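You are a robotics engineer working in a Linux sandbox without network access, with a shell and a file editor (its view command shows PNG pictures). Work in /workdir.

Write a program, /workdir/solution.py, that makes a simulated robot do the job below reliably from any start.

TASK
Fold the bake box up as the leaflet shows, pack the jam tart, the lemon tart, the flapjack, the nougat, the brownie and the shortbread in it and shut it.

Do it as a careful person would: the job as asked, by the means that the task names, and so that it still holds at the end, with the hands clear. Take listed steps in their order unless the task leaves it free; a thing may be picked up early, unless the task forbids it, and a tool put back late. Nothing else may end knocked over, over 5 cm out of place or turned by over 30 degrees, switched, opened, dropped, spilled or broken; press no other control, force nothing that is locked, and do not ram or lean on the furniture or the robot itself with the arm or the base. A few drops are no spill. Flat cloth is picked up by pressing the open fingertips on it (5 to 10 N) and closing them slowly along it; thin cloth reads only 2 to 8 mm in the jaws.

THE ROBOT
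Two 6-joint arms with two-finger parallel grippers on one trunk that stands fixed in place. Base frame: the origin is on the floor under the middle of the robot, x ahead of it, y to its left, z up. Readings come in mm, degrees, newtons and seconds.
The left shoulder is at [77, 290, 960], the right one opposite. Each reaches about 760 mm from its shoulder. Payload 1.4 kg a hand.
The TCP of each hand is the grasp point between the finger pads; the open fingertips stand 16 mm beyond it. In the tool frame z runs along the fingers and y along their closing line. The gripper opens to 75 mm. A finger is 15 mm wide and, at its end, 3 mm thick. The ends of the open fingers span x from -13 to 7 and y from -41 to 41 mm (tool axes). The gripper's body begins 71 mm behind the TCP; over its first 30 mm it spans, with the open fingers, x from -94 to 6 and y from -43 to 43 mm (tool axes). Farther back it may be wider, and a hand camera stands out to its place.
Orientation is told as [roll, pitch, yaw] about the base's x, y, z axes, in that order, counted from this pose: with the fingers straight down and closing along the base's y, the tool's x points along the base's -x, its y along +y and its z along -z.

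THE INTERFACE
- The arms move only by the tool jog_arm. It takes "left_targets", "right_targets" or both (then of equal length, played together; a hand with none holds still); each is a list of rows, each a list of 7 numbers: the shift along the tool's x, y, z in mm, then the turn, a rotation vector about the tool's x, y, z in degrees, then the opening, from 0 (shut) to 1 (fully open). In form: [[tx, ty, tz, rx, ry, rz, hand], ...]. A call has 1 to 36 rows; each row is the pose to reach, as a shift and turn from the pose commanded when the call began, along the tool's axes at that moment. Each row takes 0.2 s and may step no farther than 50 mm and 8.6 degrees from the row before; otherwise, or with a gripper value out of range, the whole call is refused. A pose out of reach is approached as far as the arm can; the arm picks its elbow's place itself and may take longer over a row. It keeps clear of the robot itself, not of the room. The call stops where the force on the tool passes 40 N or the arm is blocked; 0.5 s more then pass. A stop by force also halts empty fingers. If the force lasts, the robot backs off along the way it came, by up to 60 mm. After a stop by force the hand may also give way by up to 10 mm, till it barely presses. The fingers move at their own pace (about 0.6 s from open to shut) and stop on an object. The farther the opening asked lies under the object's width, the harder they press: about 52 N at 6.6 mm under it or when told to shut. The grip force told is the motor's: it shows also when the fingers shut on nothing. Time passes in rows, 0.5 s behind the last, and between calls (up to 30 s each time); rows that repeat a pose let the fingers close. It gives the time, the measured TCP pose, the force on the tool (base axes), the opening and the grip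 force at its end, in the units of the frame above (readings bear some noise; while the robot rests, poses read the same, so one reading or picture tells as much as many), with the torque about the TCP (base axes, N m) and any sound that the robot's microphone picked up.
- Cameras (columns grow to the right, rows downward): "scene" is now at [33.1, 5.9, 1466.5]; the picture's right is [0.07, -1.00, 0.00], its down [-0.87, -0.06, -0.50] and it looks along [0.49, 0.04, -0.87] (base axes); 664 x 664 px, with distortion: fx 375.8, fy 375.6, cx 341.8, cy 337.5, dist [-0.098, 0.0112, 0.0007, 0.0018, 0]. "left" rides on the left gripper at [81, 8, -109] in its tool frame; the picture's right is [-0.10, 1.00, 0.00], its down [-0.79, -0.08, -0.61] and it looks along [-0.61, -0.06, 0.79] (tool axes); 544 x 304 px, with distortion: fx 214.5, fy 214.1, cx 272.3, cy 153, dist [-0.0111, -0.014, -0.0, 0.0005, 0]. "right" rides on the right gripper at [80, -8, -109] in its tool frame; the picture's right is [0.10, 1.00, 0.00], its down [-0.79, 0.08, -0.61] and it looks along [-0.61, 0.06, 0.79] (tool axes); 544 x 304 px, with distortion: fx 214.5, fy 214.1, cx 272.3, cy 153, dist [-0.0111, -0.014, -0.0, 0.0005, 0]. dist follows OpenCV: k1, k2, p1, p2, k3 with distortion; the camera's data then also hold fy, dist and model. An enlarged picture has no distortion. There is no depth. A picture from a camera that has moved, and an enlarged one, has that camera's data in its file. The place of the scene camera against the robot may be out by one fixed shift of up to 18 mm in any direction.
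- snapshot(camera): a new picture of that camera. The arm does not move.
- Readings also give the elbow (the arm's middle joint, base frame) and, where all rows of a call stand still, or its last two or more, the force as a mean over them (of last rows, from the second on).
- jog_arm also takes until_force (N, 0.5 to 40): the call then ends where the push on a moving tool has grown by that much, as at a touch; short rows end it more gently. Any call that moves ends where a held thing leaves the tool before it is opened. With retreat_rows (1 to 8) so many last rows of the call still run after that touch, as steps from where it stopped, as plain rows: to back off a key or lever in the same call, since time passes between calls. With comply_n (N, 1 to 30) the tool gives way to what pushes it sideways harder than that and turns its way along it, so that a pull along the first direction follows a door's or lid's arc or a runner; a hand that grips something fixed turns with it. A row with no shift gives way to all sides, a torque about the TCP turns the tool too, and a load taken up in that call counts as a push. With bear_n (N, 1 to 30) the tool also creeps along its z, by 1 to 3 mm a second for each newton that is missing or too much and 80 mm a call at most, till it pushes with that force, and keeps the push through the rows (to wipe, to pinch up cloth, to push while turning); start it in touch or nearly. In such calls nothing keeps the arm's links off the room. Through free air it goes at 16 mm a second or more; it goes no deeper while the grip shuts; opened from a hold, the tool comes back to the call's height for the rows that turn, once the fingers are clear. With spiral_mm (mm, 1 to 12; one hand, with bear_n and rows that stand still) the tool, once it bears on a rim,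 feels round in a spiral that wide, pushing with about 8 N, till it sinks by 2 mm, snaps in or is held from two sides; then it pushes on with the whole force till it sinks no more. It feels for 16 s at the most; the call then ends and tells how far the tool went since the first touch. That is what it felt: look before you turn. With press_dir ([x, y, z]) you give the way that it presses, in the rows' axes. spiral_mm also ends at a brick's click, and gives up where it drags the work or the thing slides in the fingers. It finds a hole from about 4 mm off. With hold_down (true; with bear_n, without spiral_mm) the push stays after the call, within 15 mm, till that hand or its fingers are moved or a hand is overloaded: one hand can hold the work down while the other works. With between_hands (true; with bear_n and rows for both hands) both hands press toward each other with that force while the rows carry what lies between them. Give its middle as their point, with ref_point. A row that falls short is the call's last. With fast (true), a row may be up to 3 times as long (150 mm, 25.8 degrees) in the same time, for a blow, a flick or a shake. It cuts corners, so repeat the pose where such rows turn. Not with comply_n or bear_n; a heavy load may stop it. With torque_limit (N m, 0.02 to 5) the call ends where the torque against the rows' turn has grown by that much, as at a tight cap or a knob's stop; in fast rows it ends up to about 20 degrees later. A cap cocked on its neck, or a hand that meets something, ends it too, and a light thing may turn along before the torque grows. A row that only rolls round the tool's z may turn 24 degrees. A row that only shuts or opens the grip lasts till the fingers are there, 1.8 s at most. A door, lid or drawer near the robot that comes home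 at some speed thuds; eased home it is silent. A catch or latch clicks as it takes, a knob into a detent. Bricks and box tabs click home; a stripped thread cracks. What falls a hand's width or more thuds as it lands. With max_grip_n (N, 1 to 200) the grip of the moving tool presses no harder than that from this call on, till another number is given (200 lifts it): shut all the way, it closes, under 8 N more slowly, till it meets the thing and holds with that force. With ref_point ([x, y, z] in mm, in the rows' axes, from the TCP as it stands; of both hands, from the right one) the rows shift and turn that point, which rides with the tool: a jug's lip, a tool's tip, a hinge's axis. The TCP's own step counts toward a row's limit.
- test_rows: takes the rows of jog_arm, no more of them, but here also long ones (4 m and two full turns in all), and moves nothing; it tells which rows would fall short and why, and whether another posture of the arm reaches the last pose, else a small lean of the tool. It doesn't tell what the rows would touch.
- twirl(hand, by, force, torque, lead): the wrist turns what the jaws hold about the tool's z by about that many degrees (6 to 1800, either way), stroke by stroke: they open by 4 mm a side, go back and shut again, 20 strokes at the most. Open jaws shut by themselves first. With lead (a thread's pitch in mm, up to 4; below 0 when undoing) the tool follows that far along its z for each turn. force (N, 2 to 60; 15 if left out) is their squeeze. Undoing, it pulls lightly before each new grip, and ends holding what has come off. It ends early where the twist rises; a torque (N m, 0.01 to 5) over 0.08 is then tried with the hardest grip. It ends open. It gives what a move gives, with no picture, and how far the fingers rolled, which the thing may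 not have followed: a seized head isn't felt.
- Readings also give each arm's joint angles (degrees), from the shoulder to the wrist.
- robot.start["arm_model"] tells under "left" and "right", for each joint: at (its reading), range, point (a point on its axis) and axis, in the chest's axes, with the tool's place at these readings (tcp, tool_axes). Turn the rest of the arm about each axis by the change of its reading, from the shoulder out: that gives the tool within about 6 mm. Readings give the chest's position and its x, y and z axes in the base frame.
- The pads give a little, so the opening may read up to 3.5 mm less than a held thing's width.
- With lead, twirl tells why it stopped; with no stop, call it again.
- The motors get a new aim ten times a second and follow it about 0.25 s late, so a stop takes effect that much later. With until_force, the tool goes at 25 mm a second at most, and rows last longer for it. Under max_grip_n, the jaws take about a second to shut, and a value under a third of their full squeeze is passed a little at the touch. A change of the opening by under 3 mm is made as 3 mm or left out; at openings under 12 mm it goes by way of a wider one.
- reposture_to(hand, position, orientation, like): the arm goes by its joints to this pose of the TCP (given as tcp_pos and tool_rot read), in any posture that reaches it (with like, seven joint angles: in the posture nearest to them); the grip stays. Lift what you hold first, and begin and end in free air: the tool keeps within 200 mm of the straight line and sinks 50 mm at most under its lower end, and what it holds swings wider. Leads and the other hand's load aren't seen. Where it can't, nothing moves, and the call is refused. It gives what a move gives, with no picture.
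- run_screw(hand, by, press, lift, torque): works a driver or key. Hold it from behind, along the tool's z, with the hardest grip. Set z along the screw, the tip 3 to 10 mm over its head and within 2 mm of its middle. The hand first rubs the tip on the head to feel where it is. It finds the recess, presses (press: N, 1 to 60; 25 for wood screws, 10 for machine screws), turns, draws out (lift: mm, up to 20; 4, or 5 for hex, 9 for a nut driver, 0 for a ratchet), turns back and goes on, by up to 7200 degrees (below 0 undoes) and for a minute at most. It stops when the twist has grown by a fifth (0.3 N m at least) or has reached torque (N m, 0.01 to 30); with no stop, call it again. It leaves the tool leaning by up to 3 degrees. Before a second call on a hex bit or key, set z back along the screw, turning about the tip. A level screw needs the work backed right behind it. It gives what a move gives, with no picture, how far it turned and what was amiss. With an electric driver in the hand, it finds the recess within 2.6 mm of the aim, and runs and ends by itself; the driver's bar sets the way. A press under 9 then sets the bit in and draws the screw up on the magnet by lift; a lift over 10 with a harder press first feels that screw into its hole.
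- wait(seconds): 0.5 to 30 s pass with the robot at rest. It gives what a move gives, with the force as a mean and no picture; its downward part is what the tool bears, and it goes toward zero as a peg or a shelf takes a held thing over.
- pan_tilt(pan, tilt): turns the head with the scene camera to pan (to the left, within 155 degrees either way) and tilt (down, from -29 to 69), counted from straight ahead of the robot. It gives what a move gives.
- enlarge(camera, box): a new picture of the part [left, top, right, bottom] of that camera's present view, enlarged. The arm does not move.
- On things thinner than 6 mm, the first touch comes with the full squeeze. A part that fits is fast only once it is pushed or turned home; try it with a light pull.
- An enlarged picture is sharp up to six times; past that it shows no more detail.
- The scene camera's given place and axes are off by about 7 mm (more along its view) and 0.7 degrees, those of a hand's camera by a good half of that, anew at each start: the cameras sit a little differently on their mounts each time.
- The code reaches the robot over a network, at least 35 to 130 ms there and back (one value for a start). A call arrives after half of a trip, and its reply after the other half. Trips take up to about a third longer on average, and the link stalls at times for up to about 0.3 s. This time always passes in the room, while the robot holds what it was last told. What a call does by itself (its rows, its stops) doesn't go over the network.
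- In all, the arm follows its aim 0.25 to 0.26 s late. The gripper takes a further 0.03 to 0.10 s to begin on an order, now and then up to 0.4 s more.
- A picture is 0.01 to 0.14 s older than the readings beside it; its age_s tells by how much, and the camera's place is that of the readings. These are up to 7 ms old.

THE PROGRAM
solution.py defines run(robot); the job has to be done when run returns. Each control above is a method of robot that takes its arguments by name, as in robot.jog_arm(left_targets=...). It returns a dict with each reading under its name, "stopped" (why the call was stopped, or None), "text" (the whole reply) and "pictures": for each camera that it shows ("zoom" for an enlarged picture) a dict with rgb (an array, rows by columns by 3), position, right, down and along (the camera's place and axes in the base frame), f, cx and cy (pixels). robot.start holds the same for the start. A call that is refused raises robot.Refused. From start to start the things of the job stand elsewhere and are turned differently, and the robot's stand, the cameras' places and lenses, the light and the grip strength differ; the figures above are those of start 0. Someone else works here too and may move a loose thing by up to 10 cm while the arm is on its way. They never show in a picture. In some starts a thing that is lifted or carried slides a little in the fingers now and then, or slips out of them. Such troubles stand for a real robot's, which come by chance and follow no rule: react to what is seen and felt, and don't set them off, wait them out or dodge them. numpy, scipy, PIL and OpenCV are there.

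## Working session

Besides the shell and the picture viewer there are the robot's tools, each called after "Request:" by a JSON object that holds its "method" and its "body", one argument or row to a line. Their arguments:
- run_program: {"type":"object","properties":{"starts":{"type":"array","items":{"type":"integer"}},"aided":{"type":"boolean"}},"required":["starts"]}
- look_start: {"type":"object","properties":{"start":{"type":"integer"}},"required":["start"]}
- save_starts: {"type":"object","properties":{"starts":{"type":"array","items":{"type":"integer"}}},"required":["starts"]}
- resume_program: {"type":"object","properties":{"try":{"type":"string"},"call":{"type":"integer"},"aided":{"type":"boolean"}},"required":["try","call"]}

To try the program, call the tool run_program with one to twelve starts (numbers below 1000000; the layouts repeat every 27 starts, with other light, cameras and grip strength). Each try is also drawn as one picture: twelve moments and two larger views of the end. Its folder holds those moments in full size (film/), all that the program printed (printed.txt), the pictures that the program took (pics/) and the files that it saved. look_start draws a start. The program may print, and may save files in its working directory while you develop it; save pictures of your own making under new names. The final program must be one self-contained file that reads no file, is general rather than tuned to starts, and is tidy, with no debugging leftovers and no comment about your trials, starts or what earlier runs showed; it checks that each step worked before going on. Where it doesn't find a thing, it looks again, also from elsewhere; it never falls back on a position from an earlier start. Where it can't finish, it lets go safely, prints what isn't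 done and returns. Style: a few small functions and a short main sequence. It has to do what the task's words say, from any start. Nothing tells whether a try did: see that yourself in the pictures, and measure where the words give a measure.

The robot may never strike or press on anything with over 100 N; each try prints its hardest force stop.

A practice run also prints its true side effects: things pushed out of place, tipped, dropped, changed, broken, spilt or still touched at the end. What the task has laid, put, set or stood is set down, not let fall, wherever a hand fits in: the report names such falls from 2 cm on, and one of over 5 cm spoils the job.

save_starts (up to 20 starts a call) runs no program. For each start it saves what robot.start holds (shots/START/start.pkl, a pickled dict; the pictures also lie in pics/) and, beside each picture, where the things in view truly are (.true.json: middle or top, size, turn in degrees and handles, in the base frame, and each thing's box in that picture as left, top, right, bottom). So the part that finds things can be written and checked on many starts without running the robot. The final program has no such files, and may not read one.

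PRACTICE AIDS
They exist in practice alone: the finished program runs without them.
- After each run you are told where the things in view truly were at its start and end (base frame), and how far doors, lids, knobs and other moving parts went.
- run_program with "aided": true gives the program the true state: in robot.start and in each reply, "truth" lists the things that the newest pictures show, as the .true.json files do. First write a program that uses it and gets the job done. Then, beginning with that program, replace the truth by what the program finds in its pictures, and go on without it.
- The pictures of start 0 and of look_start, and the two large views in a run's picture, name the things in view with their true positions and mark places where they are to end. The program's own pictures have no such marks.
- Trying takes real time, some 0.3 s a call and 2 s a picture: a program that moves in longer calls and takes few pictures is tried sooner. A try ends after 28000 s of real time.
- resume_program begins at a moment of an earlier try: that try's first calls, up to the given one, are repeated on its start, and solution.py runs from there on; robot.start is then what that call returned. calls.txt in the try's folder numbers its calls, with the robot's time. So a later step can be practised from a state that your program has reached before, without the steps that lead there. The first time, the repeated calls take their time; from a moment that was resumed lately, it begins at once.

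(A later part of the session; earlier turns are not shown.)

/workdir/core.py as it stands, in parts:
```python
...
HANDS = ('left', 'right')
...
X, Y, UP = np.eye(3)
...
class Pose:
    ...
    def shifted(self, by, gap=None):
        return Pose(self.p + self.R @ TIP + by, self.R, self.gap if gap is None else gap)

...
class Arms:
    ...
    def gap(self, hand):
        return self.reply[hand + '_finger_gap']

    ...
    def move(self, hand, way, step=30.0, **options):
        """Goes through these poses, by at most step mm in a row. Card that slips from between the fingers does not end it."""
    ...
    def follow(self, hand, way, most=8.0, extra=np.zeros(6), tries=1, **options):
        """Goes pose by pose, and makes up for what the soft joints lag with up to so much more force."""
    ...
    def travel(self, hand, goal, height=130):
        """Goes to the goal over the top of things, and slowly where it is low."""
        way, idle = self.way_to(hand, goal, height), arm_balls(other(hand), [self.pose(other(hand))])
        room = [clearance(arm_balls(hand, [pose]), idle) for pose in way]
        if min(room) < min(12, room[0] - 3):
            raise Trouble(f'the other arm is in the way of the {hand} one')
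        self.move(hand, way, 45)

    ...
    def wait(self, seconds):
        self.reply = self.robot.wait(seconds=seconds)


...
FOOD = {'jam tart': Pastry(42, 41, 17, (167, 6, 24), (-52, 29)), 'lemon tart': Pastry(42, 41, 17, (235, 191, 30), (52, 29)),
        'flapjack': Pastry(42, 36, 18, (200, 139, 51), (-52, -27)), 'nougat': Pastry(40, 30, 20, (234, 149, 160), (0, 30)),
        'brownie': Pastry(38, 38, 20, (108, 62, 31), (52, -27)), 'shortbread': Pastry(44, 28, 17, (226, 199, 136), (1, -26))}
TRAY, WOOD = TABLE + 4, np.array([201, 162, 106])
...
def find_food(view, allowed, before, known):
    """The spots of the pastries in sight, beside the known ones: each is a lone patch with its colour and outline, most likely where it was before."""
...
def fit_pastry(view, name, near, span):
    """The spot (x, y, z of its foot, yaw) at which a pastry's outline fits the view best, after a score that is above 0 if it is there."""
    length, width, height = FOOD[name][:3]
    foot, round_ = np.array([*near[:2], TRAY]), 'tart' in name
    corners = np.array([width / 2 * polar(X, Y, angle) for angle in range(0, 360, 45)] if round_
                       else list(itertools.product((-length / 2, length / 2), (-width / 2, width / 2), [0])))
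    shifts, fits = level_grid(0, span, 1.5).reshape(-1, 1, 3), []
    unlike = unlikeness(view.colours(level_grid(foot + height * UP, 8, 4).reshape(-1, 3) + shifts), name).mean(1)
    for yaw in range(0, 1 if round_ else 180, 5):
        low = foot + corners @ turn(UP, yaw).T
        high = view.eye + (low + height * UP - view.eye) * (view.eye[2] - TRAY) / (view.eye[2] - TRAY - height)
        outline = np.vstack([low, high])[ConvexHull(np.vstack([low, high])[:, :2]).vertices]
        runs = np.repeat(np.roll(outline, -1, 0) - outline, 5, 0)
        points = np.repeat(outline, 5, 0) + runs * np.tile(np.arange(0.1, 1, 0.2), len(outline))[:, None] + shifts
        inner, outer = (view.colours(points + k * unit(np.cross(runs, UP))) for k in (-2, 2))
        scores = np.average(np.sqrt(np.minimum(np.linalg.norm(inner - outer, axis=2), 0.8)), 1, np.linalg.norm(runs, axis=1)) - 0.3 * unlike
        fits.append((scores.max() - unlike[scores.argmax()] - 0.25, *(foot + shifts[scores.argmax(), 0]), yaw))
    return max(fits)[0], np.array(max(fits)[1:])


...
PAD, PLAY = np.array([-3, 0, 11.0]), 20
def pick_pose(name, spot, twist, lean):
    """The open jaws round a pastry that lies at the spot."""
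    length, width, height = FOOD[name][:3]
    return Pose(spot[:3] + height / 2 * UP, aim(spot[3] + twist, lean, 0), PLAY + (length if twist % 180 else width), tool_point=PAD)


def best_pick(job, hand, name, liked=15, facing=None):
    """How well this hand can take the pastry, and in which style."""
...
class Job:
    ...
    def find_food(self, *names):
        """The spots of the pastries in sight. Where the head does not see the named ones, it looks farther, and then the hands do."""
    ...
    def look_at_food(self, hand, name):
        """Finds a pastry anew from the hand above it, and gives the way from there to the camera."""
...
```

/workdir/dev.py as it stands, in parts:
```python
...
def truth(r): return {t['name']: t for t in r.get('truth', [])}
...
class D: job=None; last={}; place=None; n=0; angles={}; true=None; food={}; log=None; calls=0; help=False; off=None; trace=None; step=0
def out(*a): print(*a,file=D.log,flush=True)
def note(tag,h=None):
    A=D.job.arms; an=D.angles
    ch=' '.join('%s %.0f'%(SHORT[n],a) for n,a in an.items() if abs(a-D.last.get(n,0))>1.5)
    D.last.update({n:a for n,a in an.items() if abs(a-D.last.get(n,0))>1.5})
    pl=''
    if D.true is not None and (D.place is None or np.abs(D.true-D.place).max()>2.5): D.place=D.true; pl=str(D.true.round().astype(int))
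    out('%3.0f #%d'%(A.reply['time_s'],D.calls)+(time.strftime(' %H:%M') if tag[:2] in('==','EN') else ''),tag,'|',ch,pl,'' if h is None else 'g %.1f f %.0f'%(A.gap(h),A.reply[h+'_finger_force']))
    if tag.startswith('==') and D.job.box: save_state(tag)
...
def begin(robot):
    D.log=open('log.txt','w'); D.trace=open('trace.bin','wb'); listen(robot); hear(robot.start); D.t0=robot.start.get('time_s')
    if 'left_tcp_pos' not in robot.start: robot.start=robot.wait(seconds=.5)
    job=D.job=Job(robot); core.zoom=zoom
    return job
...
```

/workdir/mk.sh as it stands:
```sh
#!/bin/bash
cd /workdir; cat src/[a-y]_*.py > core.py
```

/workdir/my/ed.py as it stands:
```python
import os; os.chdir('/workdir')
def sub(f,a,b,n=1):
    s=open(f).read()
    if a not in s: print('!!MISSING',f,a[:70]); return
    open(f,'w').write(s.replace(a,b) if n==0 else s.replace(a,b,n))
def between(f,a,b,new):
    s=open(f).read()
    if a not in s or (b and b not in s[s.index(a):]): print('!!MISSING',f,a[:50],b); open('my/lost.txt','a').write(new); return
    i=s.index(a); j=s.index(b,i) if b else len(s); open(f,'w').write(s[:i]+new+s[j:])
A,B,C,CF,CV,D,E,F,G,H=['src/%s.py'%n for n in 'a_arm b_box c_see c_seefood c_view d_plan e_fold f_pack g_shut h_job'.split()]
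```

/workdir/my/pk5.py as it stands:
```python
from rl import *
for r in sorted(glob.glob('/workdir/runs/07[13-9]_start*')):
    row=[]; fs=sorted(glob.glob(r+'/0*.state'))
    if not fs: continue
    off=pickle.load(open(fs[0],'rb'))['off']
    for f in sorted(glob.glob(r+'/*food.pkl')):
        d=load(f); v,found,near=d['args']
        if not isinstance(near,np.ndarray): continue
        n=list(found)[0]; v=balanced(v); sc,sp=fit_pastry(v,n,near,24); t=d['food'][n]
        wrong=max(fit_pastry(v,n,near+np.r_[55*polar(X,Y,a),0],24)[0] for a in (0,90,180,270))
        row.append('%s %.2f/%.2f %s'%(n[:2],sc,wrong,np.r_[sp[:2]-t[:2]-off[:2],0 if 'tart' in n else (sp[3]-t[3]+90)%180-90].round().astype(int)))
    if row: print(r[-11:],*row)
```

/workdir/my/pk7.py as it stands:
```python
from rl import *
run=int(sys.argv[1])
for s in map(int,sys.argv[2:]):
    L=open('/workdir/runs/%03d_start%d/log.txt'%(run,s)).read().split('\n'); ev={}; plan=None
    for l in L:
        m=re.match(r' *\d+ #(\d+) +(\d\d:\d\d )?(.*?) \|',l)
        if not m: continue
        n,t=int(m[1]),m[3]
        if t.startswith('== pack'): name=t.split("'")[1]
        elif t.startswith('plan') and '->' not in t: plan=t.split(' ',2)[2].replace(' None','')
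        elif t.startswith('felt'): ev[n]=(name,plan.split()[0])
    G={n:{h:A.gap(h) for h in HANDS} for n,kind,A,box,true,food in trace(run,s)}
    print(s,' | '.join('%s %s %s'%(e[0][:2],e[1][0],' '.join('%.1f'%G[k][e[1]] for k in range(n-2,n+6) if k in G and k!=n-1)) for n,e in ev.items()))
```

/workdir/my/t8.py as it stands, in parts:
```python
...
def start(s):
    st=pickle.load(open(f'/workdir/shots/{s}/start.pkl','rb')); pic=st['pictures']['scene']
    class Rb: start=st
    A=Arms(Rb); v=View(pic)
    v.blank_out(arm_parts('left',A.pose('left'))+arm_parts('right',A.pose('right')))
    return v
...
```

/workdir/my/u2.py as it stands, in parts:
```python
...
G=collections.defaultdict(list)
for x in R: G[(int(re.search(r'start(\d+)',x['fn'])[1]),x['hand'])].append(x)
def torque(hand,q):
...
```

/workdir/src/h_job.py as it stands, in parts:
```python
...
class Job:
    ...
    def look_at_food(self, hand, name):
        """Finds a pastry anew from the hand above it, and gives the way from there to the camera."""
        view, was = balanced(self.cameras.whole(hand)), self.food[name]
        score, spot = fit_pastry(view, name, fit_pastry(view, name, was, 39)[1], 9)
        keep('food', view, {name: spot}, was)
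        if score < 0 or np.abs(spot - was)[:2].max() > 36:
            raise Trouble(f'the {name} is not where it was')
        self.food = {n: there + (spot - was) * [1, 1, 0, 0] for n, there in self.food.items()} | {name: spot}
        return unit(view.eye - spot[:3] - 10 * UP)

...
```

```bash
cd /workdir/my; python3 pk.py 73 83 90 94 95 96 49 52 44 77 2>&1 | cut -c1-260; python3 pk7.py 73 83 90 94 95 96 49 52 44 77 | tr '|' '\n' | grep -E "^ ?(br|no|fl)" | awk '{printf "%s %s %s %s %s %s; ",$1,$5,$6,$7,$8,$9} NR%3==0{print ""}'
```

```text
--- 83
ja l pick 0 15 felt 4.9 look 9,-6 g39 f2 off 6,-4,7 | (0, 15) pad -51,30,14 at -50,31,10 y44
le l pick 315 15 felt 4.6 look 12,-10 g38 f0 off 11,-7,7 | (0, 15) pad 51,30,10 at 13,-316,11 y48
le l pick 315 15 felt 4.7 look 13,-9 g36 f2 off 9,-8,6 | (0, 15) pad 51,29,11 at 48,28,10 y77
fl r pick 0 15 felt -2.4 look 0,-2 g33 f2 off 3,3,-1 | (0, 15) pad -52,-25,14 at -56,-25,11 y-1
no r pick 0 35 felt -0.9 look -8,-8 g27 f4 off -12,-8,-1 | no r pick 0 15 felt -6.0 look -3,-4 g27 f4 off -2,-0,-8 | (90, 15) pad -1,33,13 at -0,33,12 y91
br r pick 270 15 felt -4.3 look 1,-1 g33 f2 off 1,3,-6 | (0, 15) pad 51,-26,11 at 51,-27,12 y-1
sh r pick 0 15 felt -2.4 look -4,-5 g24 f7 off -3,-2,-0 | (90, 15) pad 1,-26,13 at 0,-19,10 y89
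--- 90
ja l pick 0 20 felt 6.2 look 2,-6 g35 f5 off -5,-4,7 | (0, 15) pad -53,29,13 at -52,28,10 y95
le r pick 0 25 felt 2.7 look -9,-3 g36 f4 off -11,-4,2 | (0, 25) pad 52,32,12 at 56,33,10 y83
fl r pick 0 15 felt 0.2 look -6,4 g32 f4 off -6,4,2 | (0, 15) pad -54,-26,12 at -60,-27,11 y1
no r pick 0 35 felt 1.3 look -6,-7 g26 f4 off -6,-8,1 | (90, 35) pad -0,31,13 at -2,35,12 y89
br r pick 270 30 felt 1.2 look -6,-9 g33 f0 off -6,-8,4 | (0, 30) pad 49,-26,11 at 226,-122,13 y109
br r pick 270 30 felt 1.5 look -6,-11 g32 f1 off -9,-8,0 | (0, 30) pad 51,-25,13 at 56,-22,12 y90
sh r pick 270 30 felt 3.1 look 15,-32 g40 f0 off 21,-35,2 | (90, 30) pad -0,-27,10 at 236,-197,11 y103
sh r pick 270 20 felt 1.0 look -9,-8 g39 f4 off -10,-8,1 | (90, 20) pad -2,-27,12 at 1,-24,10 y0
--- 94
ja r pick 0 15 felt -0.3 look -6,-3 g37 f3 off -6,-2,-2 | (180, 15) pad -53,32,13 at -55,28,10 y41
le r pick 0 20 felt 0.3 look 9,-3 g37 f3 off 12,-2,5 | (0, 20) pad 52,30,15 at 37,28,10 y30
fl r pick 0 15 felt -0.8 look -5,-3 g33 f3 off -4,-2,-2 | (180, 15) pad -54,-26,12 at -54,-28,11 y0
no r pick 0 20 felt -1.3 look -4,-3 g27 f3 off -3,-2,-3 | (90, 20) pad -1,31,11 at -1,32,12 y90
br r pick 270 15 felt -1.4 look -4,-3 g34 f0 off -2,-0,-0 | (0, 15) pad 52,-25,12 at 53,-24,12 y0
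sh r pick 0 15 felt -0.2 look 5,3 g26 f2 off 6,2,-1 | --- 95
ja r pick 0 20 felt -0.3 look 9,-5 g37 f2 off 9,-3,-3 | (180, 20) pad -54,32,12 at -39,31,10 y-29
le r pick 0 15 felt -1.1 look -5,-2 g35 f5 off -2,-2,0 | (0, 15) pad 49,33,13 at 54,30,10 y-43
fl r pick 270 15 felt -1.5 look 7,-4 g38 f0 off 7,-8,-4 | (180, 15) pad -53,-27,9 at 357,-174,12 y6
fl r pick 180 15 felt -2.2 look -1,-3 g33 f2 off 4,-5,0 | (180, 15) pad -53,-26,15 at -45,-27,11 y0
no r pick 180 20 felt -1.4 look -2,0 g27 f3 off -0,-3,-1 | (90, 20) pad 1,32,14 at 2,32,12 y90
br r pick 270 15 felt -3.2 look -3,-8 g34 f0 off -2,-5,-3 | (0, 15) pad 53,-27,13 at 359,-250,13 y12
br r pick 270 15 felt -2.9 look -6,-6 g33 f0 off -1,-3,-2 | (0, 15) pad 52,-28,10 at 356,-252,13 y15
br r pick 270 15 felt -3.2 look -6,-7 g32 f1 off -2,-5,-3 | (0, 15) pad 52,-27,9 at 353,-258,13 y26
--- 96
ja r pick 330 15 felt 1.2 look -3,-2 g36 f4 off -3,-2,0 | (180, 15) pad -52,29,11 at -48,28,10 y-28
le r pick 0 15 felt 0.7 look -7,-3 g36 f4 off -7,-2,-0 | (0, 15) pad 52,29,10 at 57,30,10 y109
fl r pick 180 15 felt 0.1 look -3,0 g33 f3 off -5,0,1 | (180, 15) pad -52,-28,13 at -54,-29,11 y0
no r pick 180 15 felt -1.0 look -5,-1 g26 f1 off -5,-1,0 | (90, 15) pad -1,30,12 at 205,-178,13 y-24
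no r pick 180 15 felt -0.9 look -6,-2 g25 f1 off -4,-1,-0 | (90, 15) pad -0,31,13 at -0,31,12 y90
br r pick 270 15 felt -0.9 look -2,-2 g35 f2 off -1,-1,0 | (0, 15) pad 51,-27,12 at 51,-26,12 y90
sh r pick 180 15 felt -0.0 look -4,-2 g25 f4 off -4,-1,-1 | (0, 15) pad -1,-26,11 at 3,-27,10 y0
--- 49
ja l pick 0 15 felt 6.7 look -2,-8 g37 f3 off -9,-4,6 | (0, 15) pad -57,28,11 at -53,30,10 y101
le l pick 0 20 felt 9.6 look -2,-7 g39 f2 off -11,-7,10 | (0, 15) pad 46,29,14 at 50,34,10 y87
fl l pick 180 15 felt 4.9 look -7,-10 g32 f4 off -7,-6,8 | (0, 15) pad -56,-27,13 at -53,-24,11 y0
no r pick 0 20 felt -3.8 look -11,-8 g28 f3 off -12,-2,-5 | (90, 20) pad -4,31,12 at 2,31,12 y89
br r pick 270 25 felt -2.3 look -10,-7 g36 f2 off -10,-6,-5 | (0, 25) pad 47,-24,12 at 53,-22,12 y90
sh r pick 0 20 felt -3.2 look -10,-9 g24 f7 off -12,-5,-7 | (90, 20) pad -3,-25,9 at 3,-23,10 y90
--- 52
ja l pick 300 15 felt 6.3 look 18,-12 g38 f1 off 13,-12,8 | (0, 15) pad -49,33,12 at -55,33,10 y94
le l pick 0 15 felt 6.3 look 18,-7 g38 f2 off 12,-5,5 | (0, 15) pad 56,32,11 at 54,30,10 y22
fl l pick 180 25 felt 6.9 look 7,-13 g33 f3 off 14,-8,9 | (90, 20) pad -50,-23,15 at -53,-18,11 y89
no l pick 0 15 felt 3.6 look 20,-1 g27 f4 off 15,-3,4 | (0, 15) pad 3,33,13 at -5,33,12 y0
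br l pick 90 40 felt 6.1 look 3,-11 g33 f6 off 12,-5,5 | (0, 35) pad 56,-22,15 at 58,-25,12 y0
sh l pick 270 15 felt 4.3 look 11,-10 g40 f3 off 9,-8,4 | (0, 15) pad 4,-23,11 at -2,-22,10 y90
--- 44
ja l pick 285 15 felt 5.8 look -1,-8 g37 f3 off -5,-2,7 | (0, 15) pad -53,30,10 at -51,-281,11 y115
ja l pick 285 15 felt 6.2 look -3,-7 g36 f2 off -3,-1,7 | (0, 15) pad -53,30,11 at -54,29,10 y0
le l pick 300 20 felt 8.0 look -1,-11 g36 f4 off -3,-2,7 | (0, 20) pad 52,30,10 at 50,30,10 y-29
fl l pick 180 10 felt 5.1 look -3,-6 g32 f2 off -3,-4,7 | (0, 5) pad -55,-25,12 at -56,-25,11 y0
no r pick 0 35 felt 1.3 look -12,-3 g27 f4 off -12,-7,0 | (90, 35) pad -1,32,16 at 1,37,12 y89
br r pick 270 15 felt -0.8 look -9,-2 g34 f0 off -6,-2,0 | (0, 15) pad 50,-26,14 at 50,-25,12 y90
sh r pick 0 15 felt 0.3 look -11,-4 g25 f4 off -11,-4,-0 | (90, 15) pad -2,-25,13 at 3,-25,10 y90
--- 77
ja r pick 0 15 felt 1.6 look 1,0 g35 f4 off 0,1,1 | (0, 15) pad -52,29,12 at -49,28,10 y51
le r pick 0 20 felt 1.2 look 2,1 g35 f4 off -0,0,1 | (0, 20) pad 52,28,12 at 55,25,10 y38
fl r pick 0 25 felt 1.9 look 5,3 g31 f1 off 3,-1,-1 | (90, 25) pad -51,-27,9 at -53,-24,11 y90
no r pick 0 15 felt -0.7 look 4,2 g27 f2 off 6,1,2 | (0, 15) pad -0,30,14 at -2,28,12 y0
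br r pick 180 40 felt 2.8 look 5,3 g32 f5 off 1,7,6 | (0, 35) pad 54,-26,17 at 56,-31,12 y92
sh r pick 0 25 felt 14.0 look 7,-32 g23 f0 off -3,-37,15 | (0, 20) pad 0,-26,9 at 267,-277,11 y51
sh r pick 0 20 felt 1.7 look 3,-1 g23 f7 off 2,-3,1 | (0, 20) pad 1,-27,12 at 5,-29,10 y1
fl 56.4 56.4 35.8 33.1 33.1; no 50.6 50.6 37.7 26.6 24.0; no 50.9 48.0 32.2 26.9 26.9; 
br 57.1 57.1 40.1 33.4 33.1; fl 56.7 56.7 35.9 31.5 31.5; no 50.0 50.0 39.9 26.0 26.0; 
br 56.9 56.9 38.2 33.4 33.4; br 56.9 56.9 32.8 32.1 32.1; fl 56.9 56.9 41.0 32.6 32.6; 
no 51.0 51.0 32.0 26.8 26.8; br 56.8 56.8 46.8 33.5 33.5; fl 60.0 60.0 50.1 38.1 38.1; 
fl 54.3 54.3 44.4 33.0 33.0; no 50.7 50.7 34.8 26.7 26.7; br 57.0 57.0 47.1 33.6 33.6; 
br 56.7 56.7 45.0 33.3 33.0; br 57.0 57.0 35.4 32.4 32.1; fl 54.2 54.2 35.3 32.9 32.9; 
no 50.0 50.0 30.8 25.9 25.9; no 50.0 50.0 34.3 25.2 25.2; br 57.0 57.0 36.0 35.3 35.3; 
fl 56.6 56.6 35.5 31.7 31.7; no 49.0 49.0 33.1 27.6 27.6; br 57.2 57.2 35.9 35.5 35.5; 
fl 57.1 57.1 41.1 32.6 32.6; no 51.0 51.0 29.2 26.9 26.9; br 56.8 56.8 47.9 32.6 32.6; 
fl 57.0 57.0 38.1 32.5 32.5; no 51.1 51.1 31.8 26.9 26.9; br 57.0 57.0 46.9 33.6 33.6; 
fl 54.1 56.8 42.2 31.4 31.4; no 51.2 51.2 29.4 26.7 26.7; br 56.8 56.8 38.0 32.0 32.0; 
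```

```bash
cd /workdir; cat > solution.py <<'E'
import sys; sys.path.insert(0,'/workdir')
import dev, core, os, re
from core import *
def entry(r,name):
    t=dev.truth(r).get(name,{}); return {k:v for k,v in t.items() if k not in('centre','yaw','tilt','box','name','boxes')}
def grips(job,name,k):
    arms=job.arms; job.find_food(name)
    hand=max((best_pick(job,h,name)[0],h) for h in HANDS)[1]
    above = pick_pose(name, job.food[name], *best_pick(job, hand, name)[1]).shifted(50 * UP, 75)
    arms.travel(hand, above)
    sight = job.look_at_food(hand, name)
    style = best_pick(job, hand, name, 15, above.R)[1]
    pose = pick_pose(name, job.food[name], *style)
    lag = arms.follow(hand, [pose.shifted(35 * UP), pose.shifted(22 * UP)], 3)
    arms.follow(hand, [pose.shifted(-11 * UP)], 3, lag)
    higher = np.clip(arms.pose(hand).p[2] - pose.p[2] + 5, -6, 14)
    pose = pose.shifted(higher * sight / max(sight[2], 0.35) - 1.5 * UP); size=pose.gap-PLAY
    def P(z,g):
        p=pose.shifted(z*UP,g); p.extra=lag; return p
    def gf(): return '%.1f/%.0f'%(size-arms.gap(hand),arms.reply[hand+'_finger_force'])
    arms.move(hand,[P(0,size+20)]); row=[]; e0=entry(arms.reply,name)
    for rep in range(6):
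        if k==0: g=0; arms.move(hand,[P(0,0)],max_grip_n=2)
        if k==1: g=0; arms.move(hand,[P(0,0)],max_grip_n=1)
        if k==2: g=size-4; arms.move(hand,[P(0,x) for x in g+3.2*np.array([4,3,2,2,1,1,0,0])],max_grip_n=200)
        if k==3: g=0; arms.move(hand,[P(0,x) for x in size+1+3.2*np.array([3,2,1,0,0])],max_grip_n=200); arms.move(hand,[P(0,0)],max_grip_n=3)
        a=gf(); arms.wait(1.5); b=gf()
        arms.move(hand,[P(22,g)]); z=dev.D.food[name][2]; arms.move(hand,[P(0,g)],8); c=gf()
        arms.move(hand,[P(0,size+20)]*3); e=entry(arms.reply,name)
        row.append('%s,%s,%s%s%s'%(a,b,c,'' if z>762 else ' STAY','' if e==e0 else e)); e0=e
    dev.out('EXP',k,name[:2],hand[0],size,' | '.join(row))
    arms.move(hand,[P(60,size+20)])
    if name=='shortbread': dev.out(dev.truth(arms.reply).get(name))
def steps(job):
    s=[83,90,94,95,96,44,77,86].index(int(re.findall(r'start(\d+)',os.getcwd()+' start83')[0])) if 'start' in os.getcwd() else int(abs(job.robot.start['left_tcp_pos'][0])*10)
    yield get_ready,
    for i,n in enumerate(FOOD): yield grips,n,(i+s)%4
def run(robot): dev.run(robot,False,steps)
E
PYTHONPATH=my python3 - <<'E'
from ed import *
sub(CF,"np.linalg.norm(runs, axis=1)) - 0.3 * unlike\n","np.linalg.norm(runs, axis=1)) - 0.3 * unlike - far\n")
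sub(CF,"    for yaw in range(0, 1 if round_","    far = 0.006 * np.maximum(0, np.linalg.norm(shifts[:, 0], axis=1) - 15)\n    for yaw in range(0, 1 if round_")
E
./mk.sh; cd my; sed -i 's/fit_pastry(v,n,near,24); t=/fit_pastry(v,n,fit_pastry(v,n,near,39)[1],9); t=/; s/^        wrong=.*/        wrong=0/; s/%s %.2f\/%.2f %s.%(n\[:2\],sc,wrong,/%s %.2f %s'"'"'%(n[:2],sc,/' pk5.py; python3 pk5.py | sed 's/\[ */[/g; s/  */ /g; s/ 0\./ ./g' | tail -9
```

```text
073_start44 ja .45 [-1 -8 0] ja .46 [-3 -7 0] le .36 [-1 -11 0] fl .44 [-3 -6 -3] no .27 [-12 -3 -1] br .42 [-9 -2 -2] sh .36 [-11 -4 -4]
073_start49 ja .39 [-2 -8 0] le .36 [-2 -7 0] fl .33 [-7 -10 -4] no .11 [-11 -8 -2] br .33 [-10 -7 -3] sh .15 [-10 -9 0]
073_start52 ja .43 [18 -12 0] le .36 [18 -7 0] fl .52 [7 -13 3] no .36 [20 -1 0] br .24 [3 -11 89] sh .15 [11 -10 2]
073_start77 ja .35 [1 0 0] le .26 [2 1 0] fl .44 [5 3 -1] no .17 [4 2 1] br .31 [5 3 -90] sh .08 [6 3 3] sh .06 [3 -1 -2]
073_start83 ja .37 [9 -6 0] le .41 [12 -10 0] le .42 [13 -9 0] fl .33 [0 -2 -1] no .13 [-8 -8 1] no .18 [-3 -4 -1] br .35 [1 -1 -90] sh .15 [-4 -5 8]
073_start90 ja .37 [2 -6 0] le .26 [-9 -3 0] fl .38 [-6 4 -4] no .19 [-6 -7 -2] br .40 [-6 -9 -3] br .37 [-6 -11 -1] sh .07 [-6 -9 0] sh .28 [-9 -8 0]
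073_start94 ja .28 [-6 -3 0] le .10 [9 -3 0] fl .30 [-5 -3 0] no .23 [-4 -3 2] br .34 [-4 -3 -89] sh .28 [5 3 -1]
073_start95 ja .11 [9 -5 0] le .26 [-5 -2 0] fl .16 [7 -4 86] fl .20 [-1 -3 1] no .10 [-2 0 3] br .33 [-3 -8 2] br .10 [-6 -6 5] br .14 [-6 -7 7]
073_start96 ja .34 [-3 -2 0] le .27 [-7 -3 0] fl .31 [-3 0 -1] no .55 [-5 -1 1] no .25 [-6 -2 0] br .46 [-2 -2 0] sh .53 [-4 -2 -2]
```

```bash
cd /workdir; sed -i 's/if score < 0 or np.abs(spot - was)/if score < -0.08 or np.abs(spot - was)/' src/h_job.py; ./mk.sh
```

```text
(no output)
```

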